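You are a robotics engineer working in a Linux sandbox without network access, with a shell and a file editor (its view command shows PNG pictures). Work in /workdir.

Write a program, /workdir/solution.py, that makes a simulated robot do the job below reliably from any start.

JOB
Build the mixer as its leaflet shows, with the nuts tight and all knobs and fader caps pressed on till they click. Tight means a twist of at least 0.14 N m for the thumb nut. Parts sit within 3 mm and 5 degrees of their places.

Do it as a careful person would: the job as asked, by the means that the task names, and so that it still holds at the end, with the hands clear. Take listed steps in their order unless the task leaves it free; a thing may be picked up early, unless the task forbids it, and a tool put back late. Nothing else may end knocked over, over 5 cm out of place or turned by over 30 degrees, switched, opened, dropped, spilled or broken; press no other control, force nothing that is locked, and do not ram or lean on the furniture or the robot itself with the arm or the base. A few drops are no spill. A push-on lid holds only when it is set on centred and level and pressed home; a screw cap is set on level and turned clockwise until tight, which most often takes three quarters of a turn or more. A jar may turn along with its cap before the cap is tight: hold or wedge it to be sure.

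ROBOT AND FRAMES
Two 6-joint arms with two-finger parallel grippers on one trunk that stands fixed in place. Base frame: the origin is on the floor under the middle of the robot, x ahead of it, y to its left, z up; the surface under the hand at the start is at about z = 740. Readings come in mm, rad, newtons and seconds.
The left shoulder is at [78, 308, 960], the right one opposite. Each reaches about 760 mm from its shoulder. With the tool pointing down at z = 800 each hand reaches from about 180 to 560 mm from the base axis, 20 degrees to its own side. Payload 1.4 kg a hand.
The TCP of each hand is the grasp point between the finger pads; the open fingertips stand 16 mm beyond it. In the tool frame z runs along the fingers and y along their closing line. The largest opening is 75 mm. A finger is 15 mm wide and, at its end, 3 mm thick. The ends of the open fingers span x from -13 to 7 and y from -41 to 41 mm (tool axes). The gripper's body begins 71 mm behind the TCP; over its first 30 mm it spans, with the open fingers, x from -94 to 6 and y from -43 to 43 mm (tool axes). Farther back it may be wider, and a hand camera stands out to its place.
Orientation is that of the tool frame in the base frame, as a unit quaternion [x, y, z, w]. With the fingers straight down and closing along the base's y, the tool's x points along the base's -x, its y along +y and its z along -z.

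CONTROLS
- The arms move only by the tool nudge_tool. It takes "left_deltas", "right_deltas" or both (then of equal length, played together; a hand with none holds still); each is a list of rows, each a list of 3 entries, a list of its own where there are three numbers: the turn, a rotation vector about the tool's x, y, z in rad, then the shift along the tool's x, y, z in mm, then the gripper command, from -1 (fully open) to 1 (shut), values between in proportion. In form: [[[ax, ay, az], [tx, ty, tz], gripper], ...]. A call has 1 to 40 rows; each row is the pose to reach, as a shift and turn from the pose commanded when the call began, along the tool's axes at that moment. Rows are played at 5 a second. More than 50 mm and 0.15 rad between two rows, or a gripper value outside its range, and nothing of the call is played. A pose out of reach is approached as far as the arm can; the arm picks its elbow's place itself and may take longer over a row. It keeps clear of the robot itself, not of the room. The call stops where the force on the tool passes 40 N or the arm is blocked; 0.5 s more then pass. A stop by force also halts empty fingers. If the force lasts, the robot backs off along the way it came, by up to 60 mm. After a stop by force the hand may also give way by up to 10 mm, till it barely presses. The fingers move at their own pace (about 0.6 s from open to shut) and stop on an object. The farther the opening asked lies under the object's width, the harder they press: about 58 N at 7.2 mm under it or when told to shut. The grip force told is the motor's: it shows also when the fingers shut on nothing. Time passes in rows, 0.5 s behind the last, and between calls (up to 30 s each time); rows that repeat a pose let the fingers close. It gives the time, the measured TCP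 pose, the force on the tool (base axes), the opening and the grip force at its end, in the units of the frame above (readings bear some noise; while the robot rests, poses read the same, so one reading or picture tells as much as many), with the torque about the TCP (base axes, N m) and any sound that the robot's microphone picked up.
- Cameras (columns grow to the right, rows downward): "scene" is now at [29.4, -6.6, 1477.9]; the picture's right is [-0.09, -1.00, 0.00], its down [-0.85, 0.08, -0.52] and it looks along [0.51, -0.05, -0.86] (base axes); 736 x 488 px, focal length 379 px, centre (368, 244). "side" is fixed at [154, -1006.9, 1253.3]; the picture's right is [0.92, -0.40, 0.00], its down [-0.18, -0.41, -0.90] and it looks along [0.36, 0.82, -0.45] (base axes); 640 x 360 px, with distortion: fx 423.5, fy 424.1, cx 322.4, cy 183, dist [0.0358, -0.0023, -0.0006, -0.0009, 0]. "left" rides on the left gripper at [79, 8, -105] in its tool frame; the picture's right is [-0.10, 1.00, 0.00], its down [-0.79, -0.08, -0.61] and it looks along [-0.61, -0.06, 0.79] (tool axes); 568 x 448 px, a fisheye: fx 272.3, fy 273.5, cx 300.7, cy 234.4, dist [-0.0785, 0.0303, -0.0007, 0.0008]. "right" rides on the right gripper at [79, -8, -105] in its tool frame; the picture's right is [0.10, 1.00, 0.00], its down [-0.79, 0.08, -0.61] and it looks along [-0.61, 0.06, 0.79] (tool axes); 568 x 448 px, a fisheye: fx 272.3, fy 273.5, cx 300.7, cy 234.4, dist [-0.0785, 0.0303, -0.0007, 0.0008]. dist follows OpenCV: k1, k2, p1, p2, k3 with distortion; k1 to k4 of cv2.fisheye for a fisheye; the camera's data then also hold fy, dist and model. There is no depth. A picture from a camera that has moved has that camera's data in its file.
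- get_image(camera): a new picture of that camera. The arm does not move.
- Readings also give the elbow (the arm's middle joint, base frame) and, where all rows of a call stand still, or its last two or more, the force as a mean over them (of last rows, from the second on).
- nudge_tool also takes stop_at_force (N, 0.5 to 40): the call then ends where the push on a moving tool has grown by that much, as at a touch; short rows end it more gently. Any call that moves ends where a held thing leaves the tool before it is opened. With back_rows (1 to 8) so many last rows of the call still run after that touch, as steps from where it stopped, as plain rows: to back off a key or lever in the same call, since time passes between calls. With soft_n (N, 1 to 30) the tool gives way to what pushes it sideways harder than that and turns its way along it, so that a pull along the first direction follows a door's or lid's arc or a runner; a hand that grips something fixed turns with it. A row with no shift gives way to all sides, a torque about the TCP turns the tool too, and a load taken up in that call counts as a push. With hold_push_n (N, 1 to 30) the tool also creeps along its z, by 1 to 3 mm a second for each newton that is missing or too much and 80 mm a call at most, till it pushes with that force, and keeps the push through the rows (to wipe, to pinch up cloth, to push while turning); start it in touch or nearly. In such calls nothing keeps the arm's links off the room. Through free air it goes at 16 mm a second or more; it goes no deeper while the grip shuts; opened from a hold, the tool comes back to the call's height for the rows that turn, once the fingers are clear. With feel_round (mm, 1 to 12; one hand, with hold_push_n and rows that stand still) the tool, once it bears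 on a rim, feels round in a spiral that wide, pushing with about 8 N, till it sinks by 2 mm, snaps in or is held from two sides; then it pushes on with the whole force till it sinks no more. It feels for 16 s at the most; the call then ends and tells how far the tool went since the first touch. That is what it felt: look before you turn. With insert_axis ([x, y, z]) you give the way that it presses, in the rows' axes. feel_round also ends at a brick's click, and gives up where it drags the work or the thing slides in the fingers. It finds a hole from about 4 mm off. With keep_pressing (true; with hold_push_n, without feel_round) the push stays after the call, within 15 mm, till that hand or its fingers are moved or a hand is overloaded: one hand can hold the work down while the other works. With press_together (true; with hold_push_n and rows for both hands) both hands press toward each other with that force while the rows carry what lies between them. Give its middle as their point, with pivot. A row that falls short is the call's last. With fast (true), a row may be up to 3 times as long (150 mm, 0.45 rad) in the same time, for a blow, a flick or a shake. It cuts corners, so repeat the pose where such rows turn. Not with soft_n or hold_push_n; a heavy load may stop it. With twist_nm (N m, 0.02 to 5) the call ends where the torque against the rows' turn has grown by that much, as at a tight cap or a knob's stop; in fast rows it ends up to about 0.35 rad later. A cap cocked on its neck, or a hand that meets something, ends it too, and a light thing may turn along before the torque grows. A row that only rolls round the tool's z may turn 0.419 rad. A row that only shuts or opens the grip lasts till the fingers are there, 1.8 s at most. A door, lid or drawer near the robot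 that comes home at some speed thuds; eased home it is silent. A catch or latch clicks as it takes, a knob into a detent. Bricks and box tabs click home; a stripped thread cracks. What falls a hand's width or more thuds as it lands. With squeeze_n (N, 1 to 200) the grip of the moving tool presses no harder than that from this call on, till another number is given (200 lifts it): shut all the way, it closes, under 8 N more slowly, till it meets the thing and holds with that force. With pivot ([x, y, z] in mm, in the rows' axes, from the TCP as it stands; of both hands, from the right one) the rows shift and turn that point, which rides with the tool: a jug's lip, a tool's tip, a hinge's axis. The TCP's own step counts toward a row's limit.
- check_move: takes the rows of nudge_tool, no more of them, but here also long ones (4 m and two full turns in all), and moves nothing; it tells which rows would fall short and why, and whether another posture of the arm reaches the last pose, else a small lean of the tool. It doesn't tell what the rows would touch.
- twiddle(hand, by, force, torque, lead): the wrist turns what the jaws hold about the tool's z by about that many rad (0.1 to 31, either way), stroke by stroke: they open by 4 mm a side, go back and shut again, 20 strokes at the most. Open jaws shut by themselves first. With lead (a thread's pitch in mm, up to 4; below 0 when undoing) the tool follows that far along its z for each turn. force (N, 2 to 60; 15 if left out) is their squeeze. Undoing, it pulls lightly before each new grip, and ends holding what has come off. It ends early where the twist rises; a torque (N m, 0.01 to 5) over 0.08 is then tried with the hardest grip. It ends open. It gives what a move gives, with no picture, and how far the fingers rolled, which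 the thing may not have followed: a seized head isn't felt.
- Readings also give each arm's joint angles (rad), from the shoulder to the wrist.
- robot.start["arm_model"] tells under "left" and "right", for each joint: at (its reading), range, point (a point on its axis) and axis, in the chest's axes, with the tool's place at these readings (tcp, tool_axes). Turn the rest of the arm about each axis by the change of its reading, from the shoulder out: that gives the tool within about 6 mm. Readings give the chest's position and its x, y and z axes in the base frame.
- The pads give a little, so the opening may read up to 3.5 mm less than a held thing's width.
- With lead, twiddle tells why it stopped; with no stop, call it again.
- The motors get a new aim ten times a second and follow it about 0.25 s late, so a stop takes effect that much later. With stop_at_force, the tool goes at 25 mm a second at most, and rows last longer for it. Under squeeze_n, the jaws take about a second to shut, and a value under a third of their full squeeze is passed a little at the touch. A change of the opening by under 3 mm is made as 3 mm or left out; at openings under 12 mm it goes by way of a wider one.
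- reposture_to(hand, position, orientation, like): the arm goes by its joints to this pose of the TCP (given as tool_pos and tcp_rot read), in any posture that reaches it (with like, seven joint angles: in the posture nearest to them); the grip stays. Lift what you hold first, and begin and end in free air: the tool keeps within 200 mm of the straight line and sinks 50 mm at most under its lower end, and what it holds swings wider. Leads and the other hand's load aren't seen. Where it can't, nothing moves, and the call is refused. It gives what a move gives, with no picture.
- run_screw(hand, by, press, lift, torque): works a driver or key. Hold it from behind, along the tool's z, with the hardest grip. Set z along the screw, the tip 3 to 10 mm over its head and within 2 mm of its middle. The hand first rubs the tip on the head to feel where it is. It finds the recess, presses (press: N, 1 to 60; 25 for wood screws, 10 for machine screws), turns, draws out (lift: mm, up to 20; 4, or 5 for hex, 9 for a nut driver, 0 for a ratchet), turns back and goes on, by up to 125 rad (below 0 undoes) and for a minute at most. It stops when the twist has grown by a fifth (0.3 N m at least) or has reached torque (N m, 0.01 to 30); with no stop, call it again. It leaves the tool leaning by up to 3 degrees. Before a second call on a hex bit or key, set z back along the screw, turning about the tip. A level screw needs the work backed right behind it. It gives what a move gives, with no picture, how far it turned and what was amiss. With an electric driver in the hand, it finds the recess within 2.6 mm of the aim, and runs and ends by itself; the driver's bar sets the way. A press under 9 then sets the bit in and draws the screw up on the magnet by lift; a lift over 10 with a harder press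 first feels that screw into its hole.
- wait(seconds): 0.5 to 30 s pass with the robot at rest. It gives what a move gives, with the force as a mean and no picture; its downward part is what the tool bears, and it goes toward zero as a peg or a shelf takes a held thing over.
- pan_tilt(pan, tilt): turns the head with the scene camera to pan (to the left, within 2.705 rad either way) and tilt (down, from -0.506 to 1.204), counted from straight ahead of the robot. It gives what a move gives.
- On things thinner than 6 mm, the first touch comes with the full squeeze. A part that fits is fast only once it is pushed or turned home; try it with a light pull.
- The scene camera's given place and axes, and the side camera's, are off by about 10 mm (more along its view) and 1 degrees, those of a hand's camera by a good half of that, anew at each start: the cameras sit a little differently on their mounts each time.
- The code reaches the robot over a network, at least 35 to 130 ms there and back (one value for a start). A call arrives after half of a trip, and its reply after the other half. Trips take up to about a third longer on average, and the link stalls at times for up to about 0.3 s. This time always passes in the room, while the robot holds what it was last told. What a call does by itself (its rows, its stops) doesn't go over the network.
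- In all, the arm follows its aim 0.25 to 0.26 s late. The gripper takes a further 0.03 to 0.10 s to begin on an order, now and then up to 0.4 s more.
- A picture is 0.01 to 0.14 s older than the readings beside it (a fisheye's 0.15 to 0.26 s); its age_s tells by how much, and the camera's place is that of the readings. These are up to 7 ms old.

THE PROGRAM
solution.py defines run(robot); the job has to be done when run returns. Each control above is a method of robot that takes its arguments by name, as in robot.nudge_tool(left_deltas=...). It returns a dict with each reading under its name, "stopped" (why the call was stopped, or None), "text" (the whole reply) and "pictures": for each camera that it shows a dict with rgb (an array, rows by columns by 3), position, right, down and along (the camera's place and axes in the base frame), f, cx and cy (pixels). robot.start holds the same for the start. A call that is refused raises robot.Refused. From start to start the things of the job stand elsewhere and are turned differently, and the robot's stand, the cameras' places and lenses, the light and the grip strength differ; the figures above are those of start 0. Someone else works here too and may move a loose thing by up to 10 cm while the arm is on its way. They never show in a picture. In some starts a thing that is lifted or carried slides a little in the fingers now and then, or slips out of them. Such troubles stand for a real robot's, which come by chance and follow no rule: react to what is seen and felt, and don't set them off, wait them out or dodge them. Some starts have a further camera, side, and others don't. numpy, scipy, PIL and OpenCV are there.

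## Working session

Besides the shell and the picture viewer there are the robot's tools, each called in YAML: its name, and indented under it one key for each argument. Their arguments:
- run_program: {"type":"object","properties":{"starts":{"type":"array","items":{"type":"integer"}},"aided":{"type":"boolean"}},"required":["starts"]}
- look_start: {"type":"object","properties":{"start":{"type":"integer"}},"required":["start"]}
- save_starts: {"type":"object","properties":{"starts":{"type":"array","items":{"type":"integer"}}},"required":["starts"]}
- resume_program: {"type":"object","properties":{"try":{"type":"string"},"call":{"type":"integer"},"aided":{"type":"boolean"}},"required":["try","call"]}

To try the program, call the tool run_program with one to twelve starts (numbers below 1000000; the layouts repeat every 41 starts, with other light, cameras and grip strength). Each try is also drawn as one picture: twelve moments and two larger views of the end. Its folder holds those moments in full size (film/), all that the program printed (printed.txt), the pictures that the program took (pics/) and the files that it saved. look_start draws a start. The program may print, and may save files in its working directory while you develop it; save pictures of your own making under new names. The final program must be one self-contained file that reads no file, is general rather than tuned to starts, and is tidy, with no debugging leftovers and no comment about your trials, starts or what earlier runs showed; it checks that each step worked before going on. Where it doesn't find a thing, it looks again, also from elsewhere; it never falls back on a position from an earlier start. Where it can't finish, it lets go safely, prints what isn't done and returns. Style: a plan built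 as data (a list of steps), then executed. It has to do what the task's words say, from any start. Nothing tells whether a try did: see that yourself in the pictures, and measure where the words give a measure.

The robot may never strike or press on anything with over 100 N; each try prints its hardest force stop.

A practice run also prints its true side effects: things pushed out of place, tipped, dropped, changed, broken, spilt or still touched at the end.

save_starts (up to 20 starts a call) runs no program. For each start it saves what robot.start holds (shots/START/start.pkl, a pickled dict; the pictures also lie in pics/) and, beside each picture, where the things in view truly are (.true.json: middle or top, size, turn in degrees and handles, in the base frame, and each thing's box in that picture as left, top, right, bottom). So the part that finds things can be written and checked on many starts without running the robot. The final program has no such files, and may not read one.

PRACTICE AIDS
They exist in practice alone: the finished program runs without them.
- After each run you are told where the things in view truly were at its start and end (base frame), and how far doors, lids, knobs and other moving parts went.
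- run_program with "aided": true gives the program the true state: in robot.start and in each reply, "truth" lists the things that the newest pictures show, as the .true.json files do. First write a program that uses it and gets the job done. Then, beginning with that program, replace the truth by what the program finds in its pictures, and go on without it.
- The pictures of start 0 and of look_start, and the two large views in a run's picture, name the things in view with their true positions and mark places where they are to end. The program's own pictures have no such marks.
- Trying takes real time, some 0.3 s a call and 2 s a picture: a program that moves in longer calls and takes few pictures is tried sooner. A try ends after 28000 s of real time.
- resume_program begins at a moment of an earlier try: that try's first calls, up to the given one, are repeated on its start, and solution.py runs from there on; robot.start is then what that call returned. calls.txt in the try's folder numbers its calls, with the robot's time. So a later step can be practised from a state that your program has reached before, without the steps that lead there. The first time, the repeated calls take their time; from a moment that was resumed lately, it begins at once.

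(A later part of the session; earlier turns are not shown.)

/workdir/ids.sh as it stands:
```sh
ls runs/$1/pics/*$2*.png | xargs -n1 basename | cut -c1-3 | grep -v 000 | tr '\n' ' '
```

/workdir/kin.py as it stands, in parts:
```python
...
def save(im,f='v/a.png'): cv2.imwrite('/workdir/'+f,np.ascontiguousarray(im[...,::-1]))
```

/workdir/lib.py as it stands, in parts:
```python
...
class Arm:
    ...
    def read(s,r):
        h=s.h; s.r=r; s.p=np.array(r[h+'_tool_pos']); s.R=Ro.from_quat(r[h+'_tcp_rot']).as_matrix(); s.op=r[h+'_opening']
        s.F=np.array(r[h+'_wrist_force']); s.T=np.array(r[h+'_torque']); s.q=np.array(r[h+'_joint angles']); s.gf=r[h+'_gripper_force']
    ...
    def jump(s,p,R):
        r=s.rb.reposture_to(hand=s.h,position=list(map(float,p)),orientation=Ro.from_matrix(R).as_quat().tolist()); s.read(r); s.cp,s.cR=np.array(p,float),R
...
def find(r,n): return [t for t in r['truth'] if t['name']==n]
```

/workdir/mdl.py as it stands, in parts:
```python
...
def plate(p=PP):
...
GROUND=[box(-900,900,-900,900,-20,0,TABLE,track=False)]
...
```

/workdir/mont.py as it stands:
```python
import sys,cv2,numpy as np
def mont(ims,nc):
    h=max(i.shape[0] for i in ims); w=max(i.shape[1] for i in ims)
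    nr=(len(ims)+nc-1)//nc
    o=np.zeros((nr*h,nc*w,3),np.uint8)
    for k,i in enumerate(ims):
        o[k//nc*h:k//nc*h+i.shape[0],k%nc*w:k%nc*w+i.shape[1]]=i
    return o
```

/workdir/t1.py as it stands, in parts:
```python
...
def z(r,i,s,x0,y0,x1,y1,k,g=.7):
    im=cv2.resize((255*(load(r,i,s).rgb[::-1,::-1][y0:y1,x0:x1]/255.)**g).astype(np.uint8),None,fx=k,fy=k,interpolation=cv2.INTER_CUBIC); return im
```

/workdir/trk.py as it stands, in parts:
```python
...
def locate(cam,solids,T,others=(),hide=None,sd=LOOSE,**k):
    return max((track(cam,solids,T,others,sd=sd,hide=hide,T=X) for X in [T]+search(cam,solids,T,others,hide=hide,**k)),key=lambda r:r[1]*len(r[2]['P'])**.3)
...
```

```bash
cd /workdir; cat runs/007*/printed.txt
```

```text
start q0.93 rd [ 0.4 -0.9  0.3] true-rd [-8.8 10.5 -2.5] [-0.74  5.09  2.87] F [-6.   1.7 -1.2] [-0.29  0.99  0.95  0.95  1.5  -0.27]
wait q0.93 rd [ 0.5 -0.9  0.6] true-rd [-8.8 10.5 -2.6] [-0.74  5.08  2.87] F [-4.3  2.3 -1.2] [-0.29  0.99  0.95  0.95  1.5  -0.27]
[-30.  -0.  -0.] q0.89 rd [-3.   0.1 -0. ] true-rd [-6.8 12.2 -1.2] [-0.64  4.88  3.1 ] F [ 5.8 -1.3  0.7] [-0.3   0.83  1.23  0.83  1.49 -0.29]
[-15.  -0.  -0.] q0.92 rd [-1.1 -1.1  2.9] true-rd [-8.5 10.  -2.1] [-0.7   5.04  2.76] F [-4.8  1.7 -1.4] [-0.29  0.9   1.11  0.88  1.5  -0.29]
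[-5. -0. -0.] q0.93 rd [-0.4 -1.8  2.1] true-rd [-8.6  9.9 -2.1] [-0.68  5.04  2.78] F [-5.2 -0.2  0.1] [-0.29  0.95  1.01  0.92  1.5  -0.28]
[0. 0. 0.] q0.93 rd [-0.8 -0.9  2.6] true-rd [-8.8 10.  -2.1] [-0.69  5.07  2.79] F [-3.9  1.3  0.1] [-0.29  0.97  0.97  0.94  1.5  -0.28]
[5. 0. 0.] q0.93 rd [-0.3 -0.6  3.4] true-rd [-9.2 10.1 -2.5] [-0.68  5.05  2.82] F [-4.4  0.8 -0.3] [-0.28  1.    0.91  0.97  1.5  -0.27]
[20.  0.  0.] q0.93 rd [-0.9  0.3  2.9] true-rd [-13.7  10.8  -5.8] [-0.54  5.71  2.81] F [-8.4  2.6 -0.5] [-0.27  1.1   0.74  1.06  1.5  -0.27]
[10.  0.  0.] q0.92 rd [-1.3  0.1  0. ] true-rd [-9.  12.4 -2.8] [-0.69  5.12  3.07] F [ 6.2 -1.3  0.6] [-0.28  1.04  0.84  1.01  1.5  -0.27]
[5. 0. 0.] q0.92 rd [-2.2  0.4 -1.4] true-rd [-8.6 12.5 -2.7] [-0.68  5.12  3.1 ] F [ 5.9 -1.3  0.1] [-0.28  1.01  0.91  0.98  1.5  -0.27]
[0. 0. 0.] q0.92 rd [-1.4  0.4 -1.1] true-rd [-8.5 12.4 -2.6] [-0.67  5.13  3.09] F [ 6.2 -1.8 -1.1] [-0.29  0.99  0.96  0.95  1.5  -0.27]
[-5. -0. -0.] q0.91 rd [-1.   0.6 -1.3] true-rd [-8.2 12.3 -2.4] [-0.7   5.13  3.04] F [ 5.6 -1.1 -0.3] [-0.29  0.96  1.    0.93  1.5  -0.27]
[0. 0. 0.] q0.93 rd [-0.1 -0.3  2.2] true-rd [-8.5 11.7 -2.4] [-0.72  5.04  3.  ] F [-6.6  1.7  0.2] [-0.29  0.98  0.96  0.95  1.5  -0.27]
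[ -0. -30.  -0.] q0.97 rd [-0.5  0.3  0.4] true-rd [-8.9 12.  -2.8] [-0.44  5.04  2.82] F [-5.3  1.8 -0.7] [-0.34  1.03  0.87  0.99  1.49 -0.33]
[ -0. -15.  -0.] q0.94 rd [-3.4  0.2 -3. ] true-rd [-8.8 11.4 -2.5] [-0.46  5.12  2.88] F [ 5.6 -1.7  0.6] [-0.31  1.    0.93  0.96  1.49 -0.3 ]
[-0. -5. -0.] q0.92 rd [-2.9  0.9 -2.2] true-rd [-9.6 10.2 -3. ] [-0.54  5.19  2.84] F [-6.1  2.2 -0.6] [-0.29  0.98  0.97  0.94  1.49 -0.29]
[0. 0. 0.] q0.92 rd [-2.1  0.2 -1.8] true-rd [-9.1 10.  -2.6] [-0.61  5.11  2.84] F [ 4.6 -1.1 -0.2] [-0.29  0.98  0.97  0.94  1.49 -0.28]
[0. 5. 0.] q0.91 rd [-1.9  1.1 -0.6] true-rd [-9.1  9.5 -2.7] [-0.7   5.11  2.82] F [-0.5  0.3 -1.7] [-0.28  0.97  0.99  0.94  1.5  -0.27]
[ 0. 20.  0.] q0.92 rd [-2.5  0.3  1.5] true-rd [-9.3  9.5 -2.9] [-0.82  5.24  2.87] F [-6.5  1.9 -0.3] [-0.25  0.94  1.03  0.92  1.5  -0.24]
[ 0. 10.  0.] q0.91 rd [-1.3  0.3  1.7] true-rd [-8.1 11.9 -2.2] [-0.85  5.04  3.06] F [-5.7  1.4 -1.4] [-0.27  0.96  1.    0.93  1.5  -0.26]
[0. 5. 0.] q0.91 rd [-1.1 -0.6  0.6] true-rd [-8.  12.  -2.1] [-0.81  5.07  3.05] F [-4.   1.9 -0.1] [-0.28  0.97  0.99  0.93  1.5  -0.27]
[0. 0. 0.] q0.92 rd [-0.5 -1.4  1.6] true-rd [-8.1 12.8 -2.3] [-0.74  5.1   3.06] F [-0.1  0.9 -0.5] [-0.29  0.98  0.96  0.94  1.5  -0.27]
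[-0. -5. -0.] q0.93 rd [ 0.  -1.   0.5] true-rd [-8.3 12.5 -2. ] [-0.69  5.06  3.06] F [-4.5  2.1 -0.7] [-0.29  0.99  0.94  0.95  1.5  -0.28]
[0. 0. 0.] q0.93 rd [-0.8 -2.  -1.2] true-rd [-9.   9.8 -2.4] [-0.67  5.12  2.8 ] F [ 3.8 -1.4 -0.7] [-0.29  0.99  0.95  0.95  1.5  -0.28]
[ -0.  -0. -30.] q0.87 rd [-2.5 -1.2  0.1] true-rd [-8.9  9.7 -1.9] [-0.68  5.1   2.83] F [-1.2  0.6  0.9] [-0.29  1.    1.04  0.85  1.5  -0.28]
[ -0.  -0. -15.] q0.90 rd [-2.6 -1.5 -2.6] true-rd [-8.8 10.4 -2.6] [-0.68  5.15  2.84] F [-0.1 -0.5 -1.3] [-0.29  0.99  1.01  0.89  1.5  -0.28]
[-0. -0. -5.] q0.91 rd [-1.8 -1.  -2.4] true-rd [-8.9 10.  -2.3] [-0.71  5.1   2.81] F [-1.8 -0.1 -1.7] [-0.29  0.98  0.99  0.92  1.5  -0.28]
[0. 0. 0.] q0.92 rd [-0.5 -0.6  0.7] true-rd [-8.8  9.5 -2.6] [-0.7   5.08  2.78] F [-3.9  0.1 -0.7] [-0.29  0.98  0.96  0.94  1.5  -0.28]
[0. 0. 5.] q0.93 rd [ 0.4 -1.5  0.7] true-rd [-9.1 10.4 -2.2] [-0.72  5.05  2.83] F [-4.2  1.9 -0.6] [-0.29  0.98  0.94  0.96  1.5  -0.28]
[ 0.  0. 20.] q0.95 rd [-0.6 -1.1  0.2] true-rd [-9.2 10.4 -2.9] [-0.72  5.11  2.83] F [ 5.5 -1.5  0. ] [-0.29  0.97  0.9   1.02  1.5  -0.28]
[ 0.  0. 10.] q0.93 rd [-1.4 -0.  -1.1] true-rd [-9.2  9.7 -2.4] [-0.68  5.12  2.82] F [ 4.3 -2.  -0.6] [-0.29  0.98  0.94  0.98  1.5  -0.28]
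[0. 0. 5.] q0.92 rd [-1.5 -0.2 -1.4] true-rd [-8.9 10.5 -2.3] [-0.69  5.13  2.87] F [ 3.4 -1.  -0.1] [-0.29  0.98  0.95  0.96  1.5  -0.28]
[0. 0. 0.] q0.91 rd [-1.7  0.6 -0.3] true-rd [-9.1 10.  -2.5] [-0.68  5.11  2.81] F [ 3.5 -0.4  0.2] [-0.28  0.98  0.97  0.95  1.5  -0.28]
[-0. -0. -5.] q0.92 rd [-0.9  0.9  1.5] true-rd [-8.9  9.9 -2.2] [-0.71  5.08  2.81] F [ 1.5 -1.3  0.4] [-0.28  0.98  0.98  0.93  1.5  -0.27]
[0. 0. 0.] q0.92 rd [0.6 0.7 0.7] true-rd [-8.8 10.  -2. ] [-0.72  5.06  2.81] F [-6.   0.9 -0.1] [-0.28  0.98  0.96  0.95  1.5  -0.27]
yaw -25 q0.97 rd [1.3 0.  1. ] true-rd [-7.9 13.3 -2.7] [-0.57  5.46  2.93] F [-3.6  1.6 -0.8] [-0.28  0.98  0.97  0.93  1.61  0.14]
yaw 0 q0.92 rd [-0.2 -1.1  1.6] true-rd [-9.5 12.2 -4.1] [-0.67  5.31  2.99] F [-8.6  2.9  0.4] [-0.29  0.98  0.96  0.95  1.5  -0.28]
yaw 25 q0.96 rd [-0.4 -1.1  1.2] true-rd [-8.6  8.8 -1.8] [-0.7   4.77  3.  ] F [-6.5  1.8 -0.4] [-0.29  1.    0.91  1.03  1.4  -0.7 ]
yaw 0 q0.92 rd [-0.6  1.1  0.2] true-rd [-9.5 10.2 -3. ] [-0.63  5.19  2.95] F [-8.   1.6 -0.3] [-0.28  0.98  0.96  0.95  1.5  -0.28]
tilt 5 q0.86 rd [18.  -4.5  3.5] true-rd [-39.6  18.4 -19.3] [0.85 9.8  3.04] F [-5.3  1.4  0.6] [-0.27  1.29  0.33  1.32  1.54 -0.27]
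tilt 15 q0.86 rd [-6.5  1.9 -4.8] true-rd [-13.4  13.6 -18.1] [0.44 9.25 3.13] F [ 9.8 -2.5 -1.5] [-0.29  0.95  1.03  0.9   1.49 -0.27]
tilt 30 q0.99 rd [-2.2  1.6  0.7] true-rd [-2.4 10.7 -5. ] [-1.55  4.21  2.31] F [ 3.7 -1.4 -0.9] [-0.31  0.71  1.51  0.4   1.41 -0.27]
tilt 15 q0.92 rd [-1.5  1.1 -0.3] true-rd [-8.6  9.7 -2.7] [-0.77  5.03  2.73] F [-5.3  1.7  0. ] [-0.29  0.94  1.05  0.87  1.49 -0.27]
```

```bash
cd /workdir; cat > solution.py <<'E'
import sys; sys.path.insert(0,'/workdir')
from mdl import *
def run(robot):
    robot=Log(robot); R=Arm(robot,'right'); L=Arm(robot,'left')
    f=find(robot.start,'faceplate')[0]; Two=T_(rz(f['yaw']),f['centre'][:2]+[740]); M=plate()+GROUND
    hide=np.zeros((448,568),bool); hide[325:]=True
    for A,y in((L,330),(R,-300)):
        A.jump([330,y,860] if A is L else [400,-430,800],ori(0,0))
        for w in(75,55,35,17,6,0):
            A.go(w=w,hold=4); A.pic(); print(A.op)
        A.go(w=75); A.by([0,0,80])
    P=np.array(f['centre'][:2]+[830])+[-30,0,0]; R.jump(P,ori(15,0)); R.go()
    st={}; X=None
    def look(t):
        nonlocal X
        c=Cam(R.pic()['pictures']['right'])
        if X is None: X=T_((inv(T_(R.R,R.p))@c.T)[:3,:3],[79,-8,-105])
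        if st: T,q,e=locate(c,M,inv(c.T)@st['W'],hide=hide)
        else: T,q,e=locate(c,M,inv(c.T)@Two,hide=hide,shift=60)
        st['W']=c.T@T; Tt=Two@inv(T)@inv(X); Tr=c.T@inv(X)
        print(t,'q%.2f'%q,'rd',(Tr[:3,3]-R.cp).round(1),'true-rd',(Tt[:3,3]-Tr[:3,3]).round(1),np.degrees(rv(Tt[:3,:3]@Tr[:3,:3].T)).round(2),R.q[J])
    look('start')
    for a in(12,9,7):
        R.go(P,ori(a,0)); look(f'tilt {a}'); R.read(robot.wait(seconds=3)); look('wait')
    R.go(P,ori(15,0)); look('back'); R.read(robot.wait(seconds=3)); look('wait');  R.read(robot.wait(seconds=10)); look('wait')
    for i in range(3):
        R.by([0,0,5]); look('up'); R.by([0,0,-5]); look('dn')
    R.go(P,ori(7,0)); R.go(P,ori(15,0),hold=10); look('back hold')
E
```

```text
(no output)
```

run_program:
  starts: [24]
  aided: true

```text
start 24: the program ran to its end; ended at 73 s after 66 calls; force stops 1, the hardest at 40 N; side effects: none; picture: runs/008_start24/film.png
truly, at the start (base frame, mm): mixer case middle [541.0, -95.0, 770.0], turned 91.0 degrees; channel card middle [566.0, 287.0, 776.0], turned -105.0 degrees; channel card middle [531.0, 159.0, 776.0], turned -105.0 degrees; channel card middle [554.0, 244.0, 776.0], turned -105.0 degrees; main card middle [543.0, 202.0, 776.0], turned -105.0 degrees; faceplate middle [578.0, -443.0, 758.0], turned 109.0 degrees; thumb nut middle [284.0, 78.0, 746.0], turned -12.0 degrees; thumb nut middle [325.0, 116.0, 746.0], turned 163.0 degrees; thumb nut middle [385.0, -111.0, 746.0], turned 64.0 degrees; thumb nut middle [328.0, -355.0, 746.0], turned -171.0 degrees; red knob middle [328.0, -25.0, 749.0], turned -136.0 degrees; red knob middle [377.0, 138.0, 749.0], turned -96.0 degrees; red knob middle [388.0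, -291.0, 749.0], turned -106.0 degrees; blue knob middle [329.0, 34.0, 749.0], turned 124.0 degrees; blue knob middle [373.0, -229.0, 749.0], turned 35.0 degrees; blue knob middle [328.0, 249.0, 749.0], turned -60.0 degrees
truly, at the end (base frame, mm): mixer case middle [541.0, -95.0, 770.0], turned 91.0 degrees; channel card middle [566.0, 287.0, 776.0], turned -105.0 degrees; channel card middle [531.0, 159.0, 776.0], turned -105.0 degrees; channel card middle [554.0, 244.0, 776.0], turned -105.0 degrees; main card middle [543.0, 202.0, 776.0], turned -105.0 degrees; faceplate middle [578.0, -443.0, 758.0], turned 109.0 degrees; thumb nut middle [284.0, 78.0, 746.0], turned -12.0 degrees; thumb nut middle [325.0, 116.0, 746.0], turned 163.0 degrees; thumb nut middle [385.0, -111.0, 746.0], turned 64.0 degrees; thumb nut middle [328.0, -355.0, 746.0], turned -171.0 degrees; red knob middle [328.0, -25.0, 749.0], turned -136.0 degrees; red knob middle [377.0, 138.0, 749.0], turned -96.0 degrees; red knob middle [388.0, -291.0, 749.0], turned -106.0 degrees; blue knob middle [329.0, 34.0, 749.0], turned 124.0 degrees; blue knob middle [373.0, -229.0, 749.0], turned 35.0 degrees; blue knob middle [328.0, 249.0, 749.0], turned -60.0 degrees
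74.9
55.0
34.9
17.0
6.1
0.0
74.9
55.0
34.9
17.0
6.1
0.0
start q0.93 rd [-0.3 -1.3  0.7] true-rd [-8.6 11.1 -2. ] [-0.75  5.05  2.91] [-0.29  0.98  0.95  0.95  1.5  -0.28]
tilt 12 q0.91 rd [-0.4 -0.5  1.7] true-rd [-9.7 10.  -1.2] [-0.58  5.06  2.9 ] [-0.28  1.05  0.82  1.06  1.51 -0.28]
wait q0.91 rd [-0.9 -0.5  1.1] true-rd [-9.7 10.3 -1.3] [-0.56  5.08  2.93] [-0.28  1.05  0.82  1.06  1.51 -0.28]
tilt 9 q0.87 rd [-0.2 -0.3  0.3] true-rd [-19.1  12.5  -9.6] [0.1  6.88 3.03] [-0.28  1.15  0.64  1.2   1.53 -0.27]
wait q0.89 rd [-1.4 -0.2 -0.6] true-rd [-12.8  11.2  -0.8] [-0.45  5.04  3.04] [-0.28  1.15  0.64  1.2   1.53 -0.27]
tilt 7 q0.86 rd [15.4 -5.1  2.2] true-rd [-36.6  17.7 -17.6] [0.79 9.49 3.05] [-0.27  1.24  0.45  1.26  1.54 -0.27]
wait q0.84 rd [ 12.7  -4.1 -29.7] true-rd [-27.4  14.9  -5. ] [-0.22  6.5   3.06] [-0.27  1.27  0.51  1.2   1.53 -0.27]
back q0.27 rd [ 11.4  -4.1 -28.3] true-rd [-14.   -7.9  22.1] [-2.6   0.47  2.69] [-0.29  1.02  1.    0.82  1.5  -0.27]
wait q0.92 rd [ 15.5  -5.6 -23.2] true-rd [-8.8 12.4 -4.7] [-0.89  5.27  2.89] [-0.29  1.01  1.01  0.81  1.5  -0.28]
wait q0.92 rd [ 15.5  -5.6 -22.7] true-rd [-8.7 12.2 -4.5] [-0.89  5.25  2.87] [-0.29  1.01  1.01  0.81  1.49 -0.28]
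up q0.94 rd [ 17.7  -6.1 -22. ] true-rd [-8.9 12.  -4.8] [-0.92  5.25  2.82] [-0.29  1.    1.    0.81  1.49 -0.27]
dn q0.94 rd [ 18.7  -6.7 -19.1] true-rd [-8.5 12.3 -4. ] [-0.95  5.2   2.81] [-0.29  1.01  1.    0.81  1.49 -0.27]
up q0.94 rd [ 17.3  -6.1 -22.1] true-rd [-8.6 12.  -4.8] [-0.9   5.23  2.81] [-0.29  1.    1.    0.81  1.49 -0.27]
dn q0.93 rd [ 17.6  -6.5 -20.2] true-rd [-8.5 12.3 -4. ] [-0.94  5.18  2.84] [-0.29  1.    1.01  0.8   1.49 -0.28]
up q0.94 rd [ 17.4  -6.4 -21.9] true-rd [-8.8 12.3 -5.7] [-0.89  5.32  2.84] [-0.29  1.    1.    0.81  1.49 -0.28]
dn q0.94 rd [ 18.2  -6.  -18.5] true-rd [-8.5 11.6 -4. ] [-0.93  5.17  2.77] [-0.29  1.    1.    0.8   1.49 -0.27]
back hold q0.93 rd [ 16.9  -5.5 -21.7] true-rd [-8.8 12.4 -4.8] [-0.89  5.26  2.9 ] [-0.29  1.01  1.    0.81  1.5  -0.27]
```

```bash
cd /workdir; head -12 runs/008*/printed.txt | tr '\n' ' '; I=($(sh ids.sh 008_start24)); echo ${I[@]}; python3 - <<E
from t1 import *
save(mont([z('008',i,'',90,60,470,290,2.5,.45) for i in (int('${I[0]}'),int('${I[3]}'),int('${I[6]}'),int('${I[11]}'))],2))
E
```

```text
74.9 55.0 34.9 17.0 6.1 0.0 74.9 55.0 34.9 17.0 6.1 0.0 003 005 008 010 012 015 021 023 025 028 030 032 038 040 043 045 048 050 052 054 057 060 062 064 066 069 071 073 077
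```

View /workdir/v/a.png

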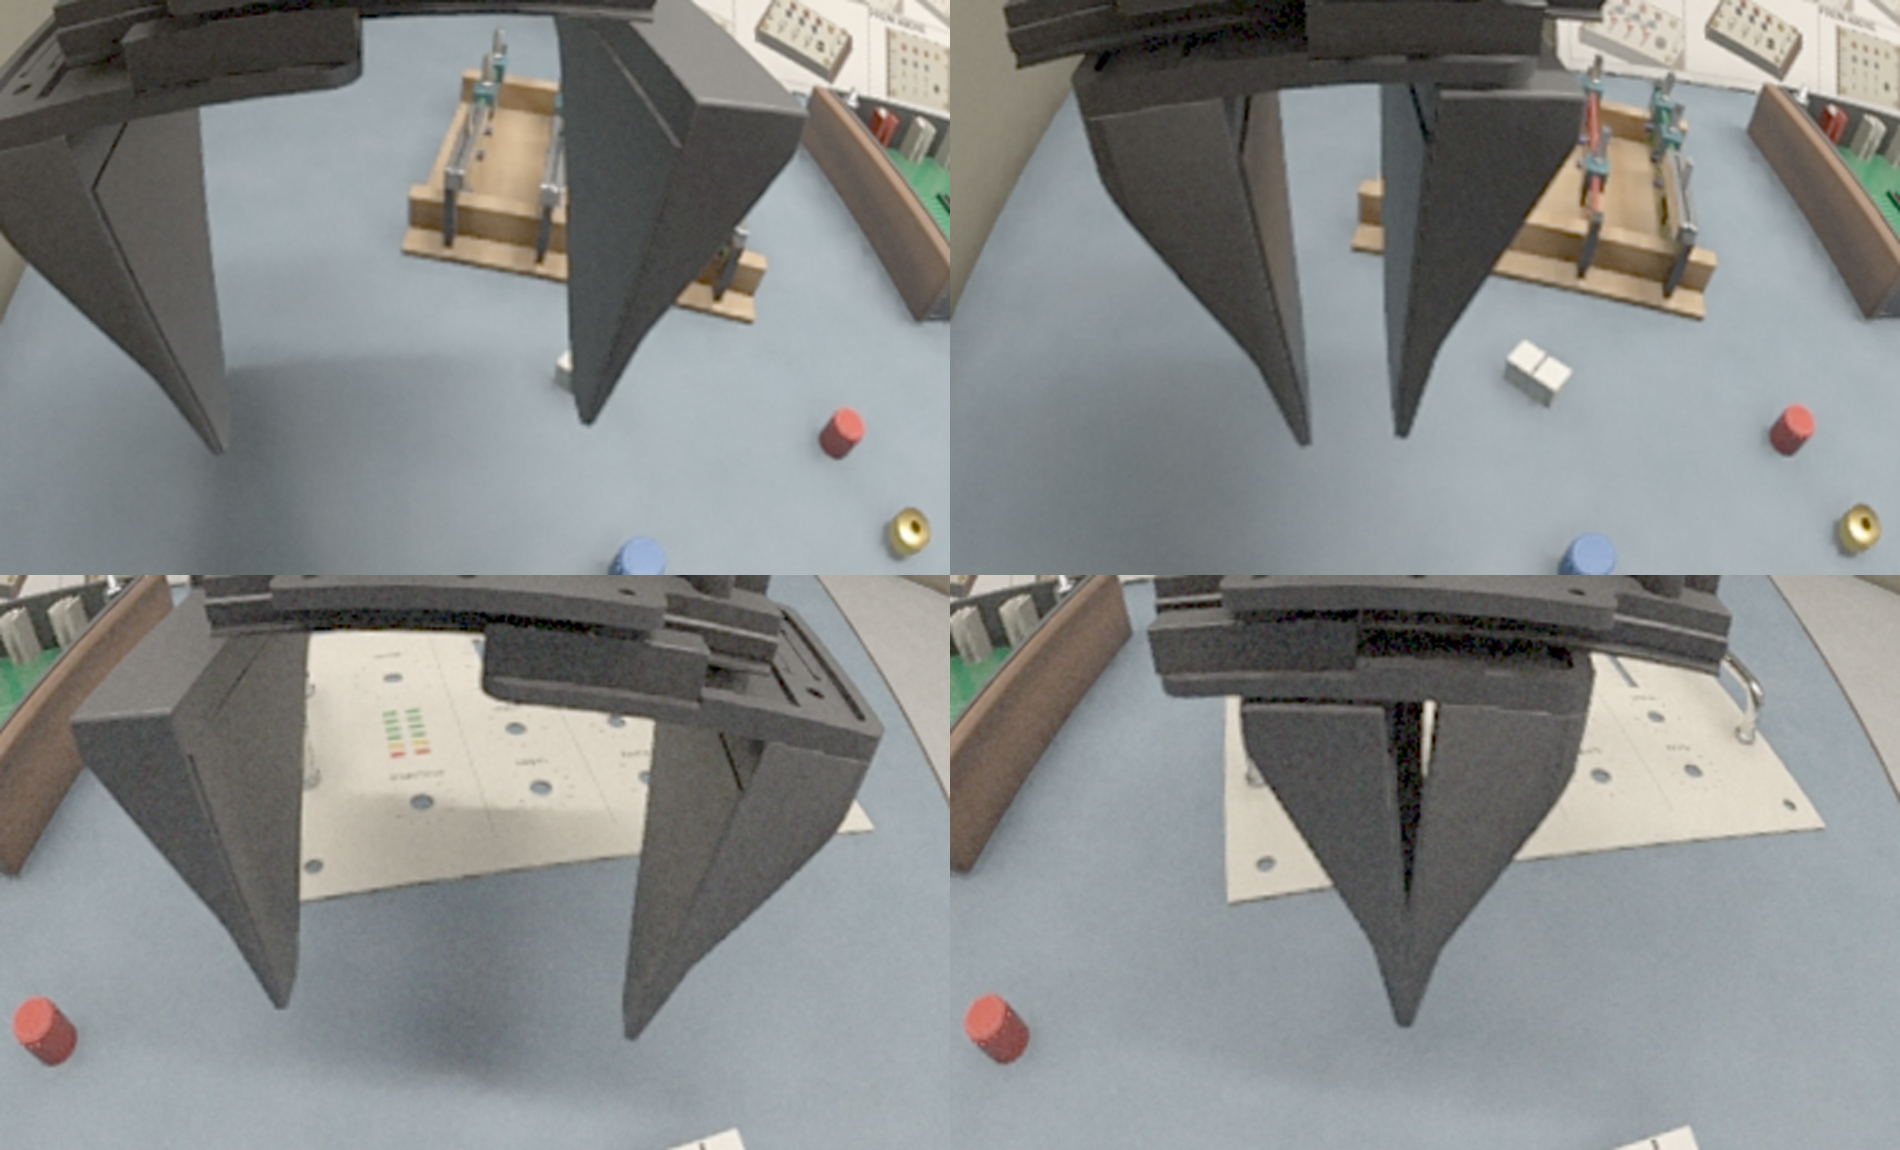

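```bash
cd /workdir; ls; cat lib.py; cat kin.py
```

```text
__pycache__
crop.py
ids.sh
kin.py
lib.py
mdl.py
mont.py
pics
poses.pkl
poses2.pkl
runs
shots
show.py
solution.py
start0
t1.py
t2.py
t3.py
t4.py
t4b.py
t4c.py
trk.py
truth.py
v
import numpy as np, json, pickle
from scipy.spatial.transform import Rotation as Ro
np.set_printoptions(precision=2,suppress=True,linewidth=160)
DOWN=np.diag([-1.,1,-1])
def rz(a): return Ro.from_euler('z',a,degrees=True).as_matrix()
def ry(a): return Ro.from_euler('y',a,degrees=True).as_matrix()
def rx(a): return Ro.from_euler('x',a,degrees=True).as_matrix()
def ori(tilt,yaw): return rz(yaw)@ry(-tilt)@DOWN
def rv(R): return Ro.from_matrix(R).as_rotvec()
def ex(v): return Ro.from_rotvec(v).as_matrix()
class Log:
    def __init__(s,robot): s.r=robot; s.start=robot.start; s.Refused=robot.Refused; s.f=open('log.jsonl','w'); s.w('start',{},robot.start)
    def w(s,n,k,r):
        d={a:b for a,b in r.items() if a not in('pictures',)}
        s.f.write(json.dumps({'call':n,'args':k,'r':d},default=lambda o:o.tolist())+'\n'); s.f.flush()
    def __getattr__(s,n):
        def f(**k):
            r=getattr(s.r,n)(**k); s.w(n,k,r); return r
        return f
class Arm:
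    def __init__(s,robot,h):
        s.rb=robot; s.h=h; s.read(robot.start); s.cp,s.cR=s.p.copy(),s.R.copy(); s.g=1-2*s.op/75
        s.g=float(np.clip(s.g,-1,1))
    def read(s,r):
        h=s.h; s.r=r; s.p=np.array(r[h+'_tool_pos']); s.R=Ro.from_quat(r[h+'_tcp_rot']).as_matrix(); s.op=r[h+'_opening']
        s.F=np.array(r[h+'_wrist_force']); s.T=np.array(r[h+'_torque']); s.q=np.array(r[h+'_joint angles']); s.gf=r[h+'_gripper_force']
    def say(s,t=''):
        extra=[l for l in s.r['text'].split('\n') if not l.startswith(('left_','right_','time','chest','head','left joints','right joints'))]
        print(t,s.h[0],'p',s.p,'e',s.p-s.cp,'re',np.degrees(rv(s.R@s.cR.T)),'F',s.F,'T',s.T,'op',s.op,'gf',s.gf,s.r['stopped'] or '',*extra)
    def play(s,poses,**k):
        rows=[[rv(s.cR.T@R).tolist(),(s.cR.T@(p-s.cp)).tolist(),float(g)] for p,R,g in poses]
        r=s.rb.nudge_tool(**{s.h+'_deltas':rows},**k); s.read(r)
        s.cp,s.cR,s.g=np.array(poses[-1][0],float),poses[-1][1],poses[-1][2]
        if r['stopped']: s.cp,s.cR=s.p.copy(),s.R.copy()
        return r
    def go(s,p=None,R=None,w=None,step=30,hold=1,**k):
        p=s.cp if p is None else np.array(p,float); R=s.cR if R is None else R
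        g=s.g if w is None else 1-2*w/75
        v=rv(R@s.cR.T); n=int(max(1,np.ceil(np.linalg.norm(p-s.cp)/step),np.ceil(np.linalg.norm(v)/.13)))
        return s.play([(s.cp+(p-s.cp)*i/n,ex(v*i/n)@s.cR,g) for i in range(1,n+1)]+[(p,R,g)]*hold,**k)
    def by(s,d,**k): return s.go(s.cp+np.array(d,float),**k)
    def jump(s,p,R):
        r=s.rb.reposture_to(hand=s.h,position=list(map(float,p)),orientation=Ro.from_matrix(R).as_quat().tolist()); s.read(r); s.cp,s.cR=np.array(p,float),R
    def pic(s): return s.rb.get_image(camera=s.h)
def find(r,n): return [t for t in r['truth'] if t['name']==n]
from lib import *
import cv2,glob
def T_(R=np.eye(3),p=(0,0,0)):
    T=np.eye(4); T[:3,:3]=R; T[:3,3]=p; return T
inv=np.linalg.inv
def ap(T,P): return np.asarray(P,float)@T[:3,:3].T+T[:3,3]
def rot(a,t):
    K=np.array([[0,-a[2],a[1]],[a[2],0,-a[0]],[-a[1],a[0],0]]); return np.eye(3)+np.sin(t)*K+(1-np.cos(t))*K@K
J=[0,1,3,4,5,6]
class Kin:
    def __init__(s,start,h):
        m=start['arm_model'][h]; s.at=np.array(m['at'])[J]; s.pt=np.array(m['point'])[J]+[0,0,960]; s.ax=np.array(m['axis'])[J]; s.ax/=np.linalg.norm(s.ax,axis=1)[:,None]
        s.rng=np.array(m['range'])[J]; s.T0=T_(Ro.from_matrix(np.array(m['tool_axes']).T).as_matrix(),np.array(m['tcp'])+[0,0,960])
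    def fk(s,q):
        T=np.eye(4); A=[];P=[]
        for i in range(6):
            A.append(T[:3,:3]@s.ax[i]); P.append(ap(T,s.pt[i])); R=rot(s.ax[i],q[i]-s.at[i]); T=T@T_(R,s.pt[i]-R@s.pt[i])
        T=T@s.T0; A=np.array(A);P=np.array(P)
        return T,np.vstack([np.cross(A,T[:3,3]-P).T,A.T])
    def ik(s,T,q=None):
        if q is None:
            az=np.arctan2(T[1,3]-s.pt[0,1],T[0,3]-s.pt[0,0]); q=np.array([az*s.ax[0,2],.8,1.2,.8,1.57,0])
        W=np.array([1,1,1,200,200,200.])
        for i in range(60):
            F,Jm=s.fk(q); e=np.r_[T[:3,3]-F[:3,3],rv(T[:3,:3]@F[:3,:3].T)]*W
            if np.linalg.norm(e)<.05: return q
            Jm=Jm*W[:,None]; d=np.linalg.solve(Jm.T@Jm+25*np.eye(6),Jm.T@e); d*=min(1,.4/abs(d).max()); q=np.clip(q+d,s.rng[:,0],s.rng[:,1])
        return None
class Cam:
    def __init__(s,d):
        s.d=d; s.T=T_(Ro.from_matrix(np.array([d['right'],d['down'],d['along']]).T).as_matrix(),d['position']); s.f=np.array([d['f'],d.get('fy',d['f'])]); s.c=np.array([d['cx'],d['cy']]); s.k=d.get('dist') if d.get('model')=='fisheye' else None
        s.rgb=d.get('rgb')
    def proj(s,P):
        if s.k is None: return P[...,:2]/P[...,2:]*s.f+s.c
        r=np.hypot(P[...,0],P[...,1])+1e-9; t=np.arctan2(r,P[...,2]); u=t*t; k=s.k
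        return P[...,:2]*(t*(1+u*(k[0]+u*(k[1]+u*(k[2]+u*k[3]))))/r)[...,None]*s.f+s.c
    def ray(s,uv):
        m=(np.asarray(uv,float)-s.c)/s.f
        if s.k is None:
            v=np.concatenate([m,np.ones(m.shape[:-1]+(1,))],-1); return v/np.linalg.norm(v,axis=-1,keepdims=True)
        r=np.linalg.norm(m,axis=-1)+1e-9; t=r.copy(); k=s.k
        for i in range(12): u=t*t; t=r/(1+u*(k[0]+u*(k[1]+u*(k[2]+u*k[3]))))
        return np.concatenate([m*(np.sin(t)/r)[...,None],np.cos(t)[...,None]],-1)
    def rect(s,Tco,xs,ys,z=0):
        X,Y=np.meshgrid(xs,ys); uv=s.proj(ap(Tco,np.stack([X,Y,0*X+z],-1))).astype(np.float32)
        return cv2.remap(s.rgb,uv[...,0],uv[...,1],cv2.INTER_CUBIC)
def load(run,i,start=''):
    f=glob.glob(f'/workdir/runs/{run}*{start}/pics/{int(i):03d}_*.png')[0]; d=json.load(open(f[:-3]+'json')); d['rgb']=cv2.imread(f)[...,::-1].copy(); c=Cam(d); c.name=f.split('_')[-1][:-4]; return c
def save(im,f='v/a.png'): cv2.imwrite('/workdir/'+f,np.ascontiguousarray(im[...,::-1]))
```

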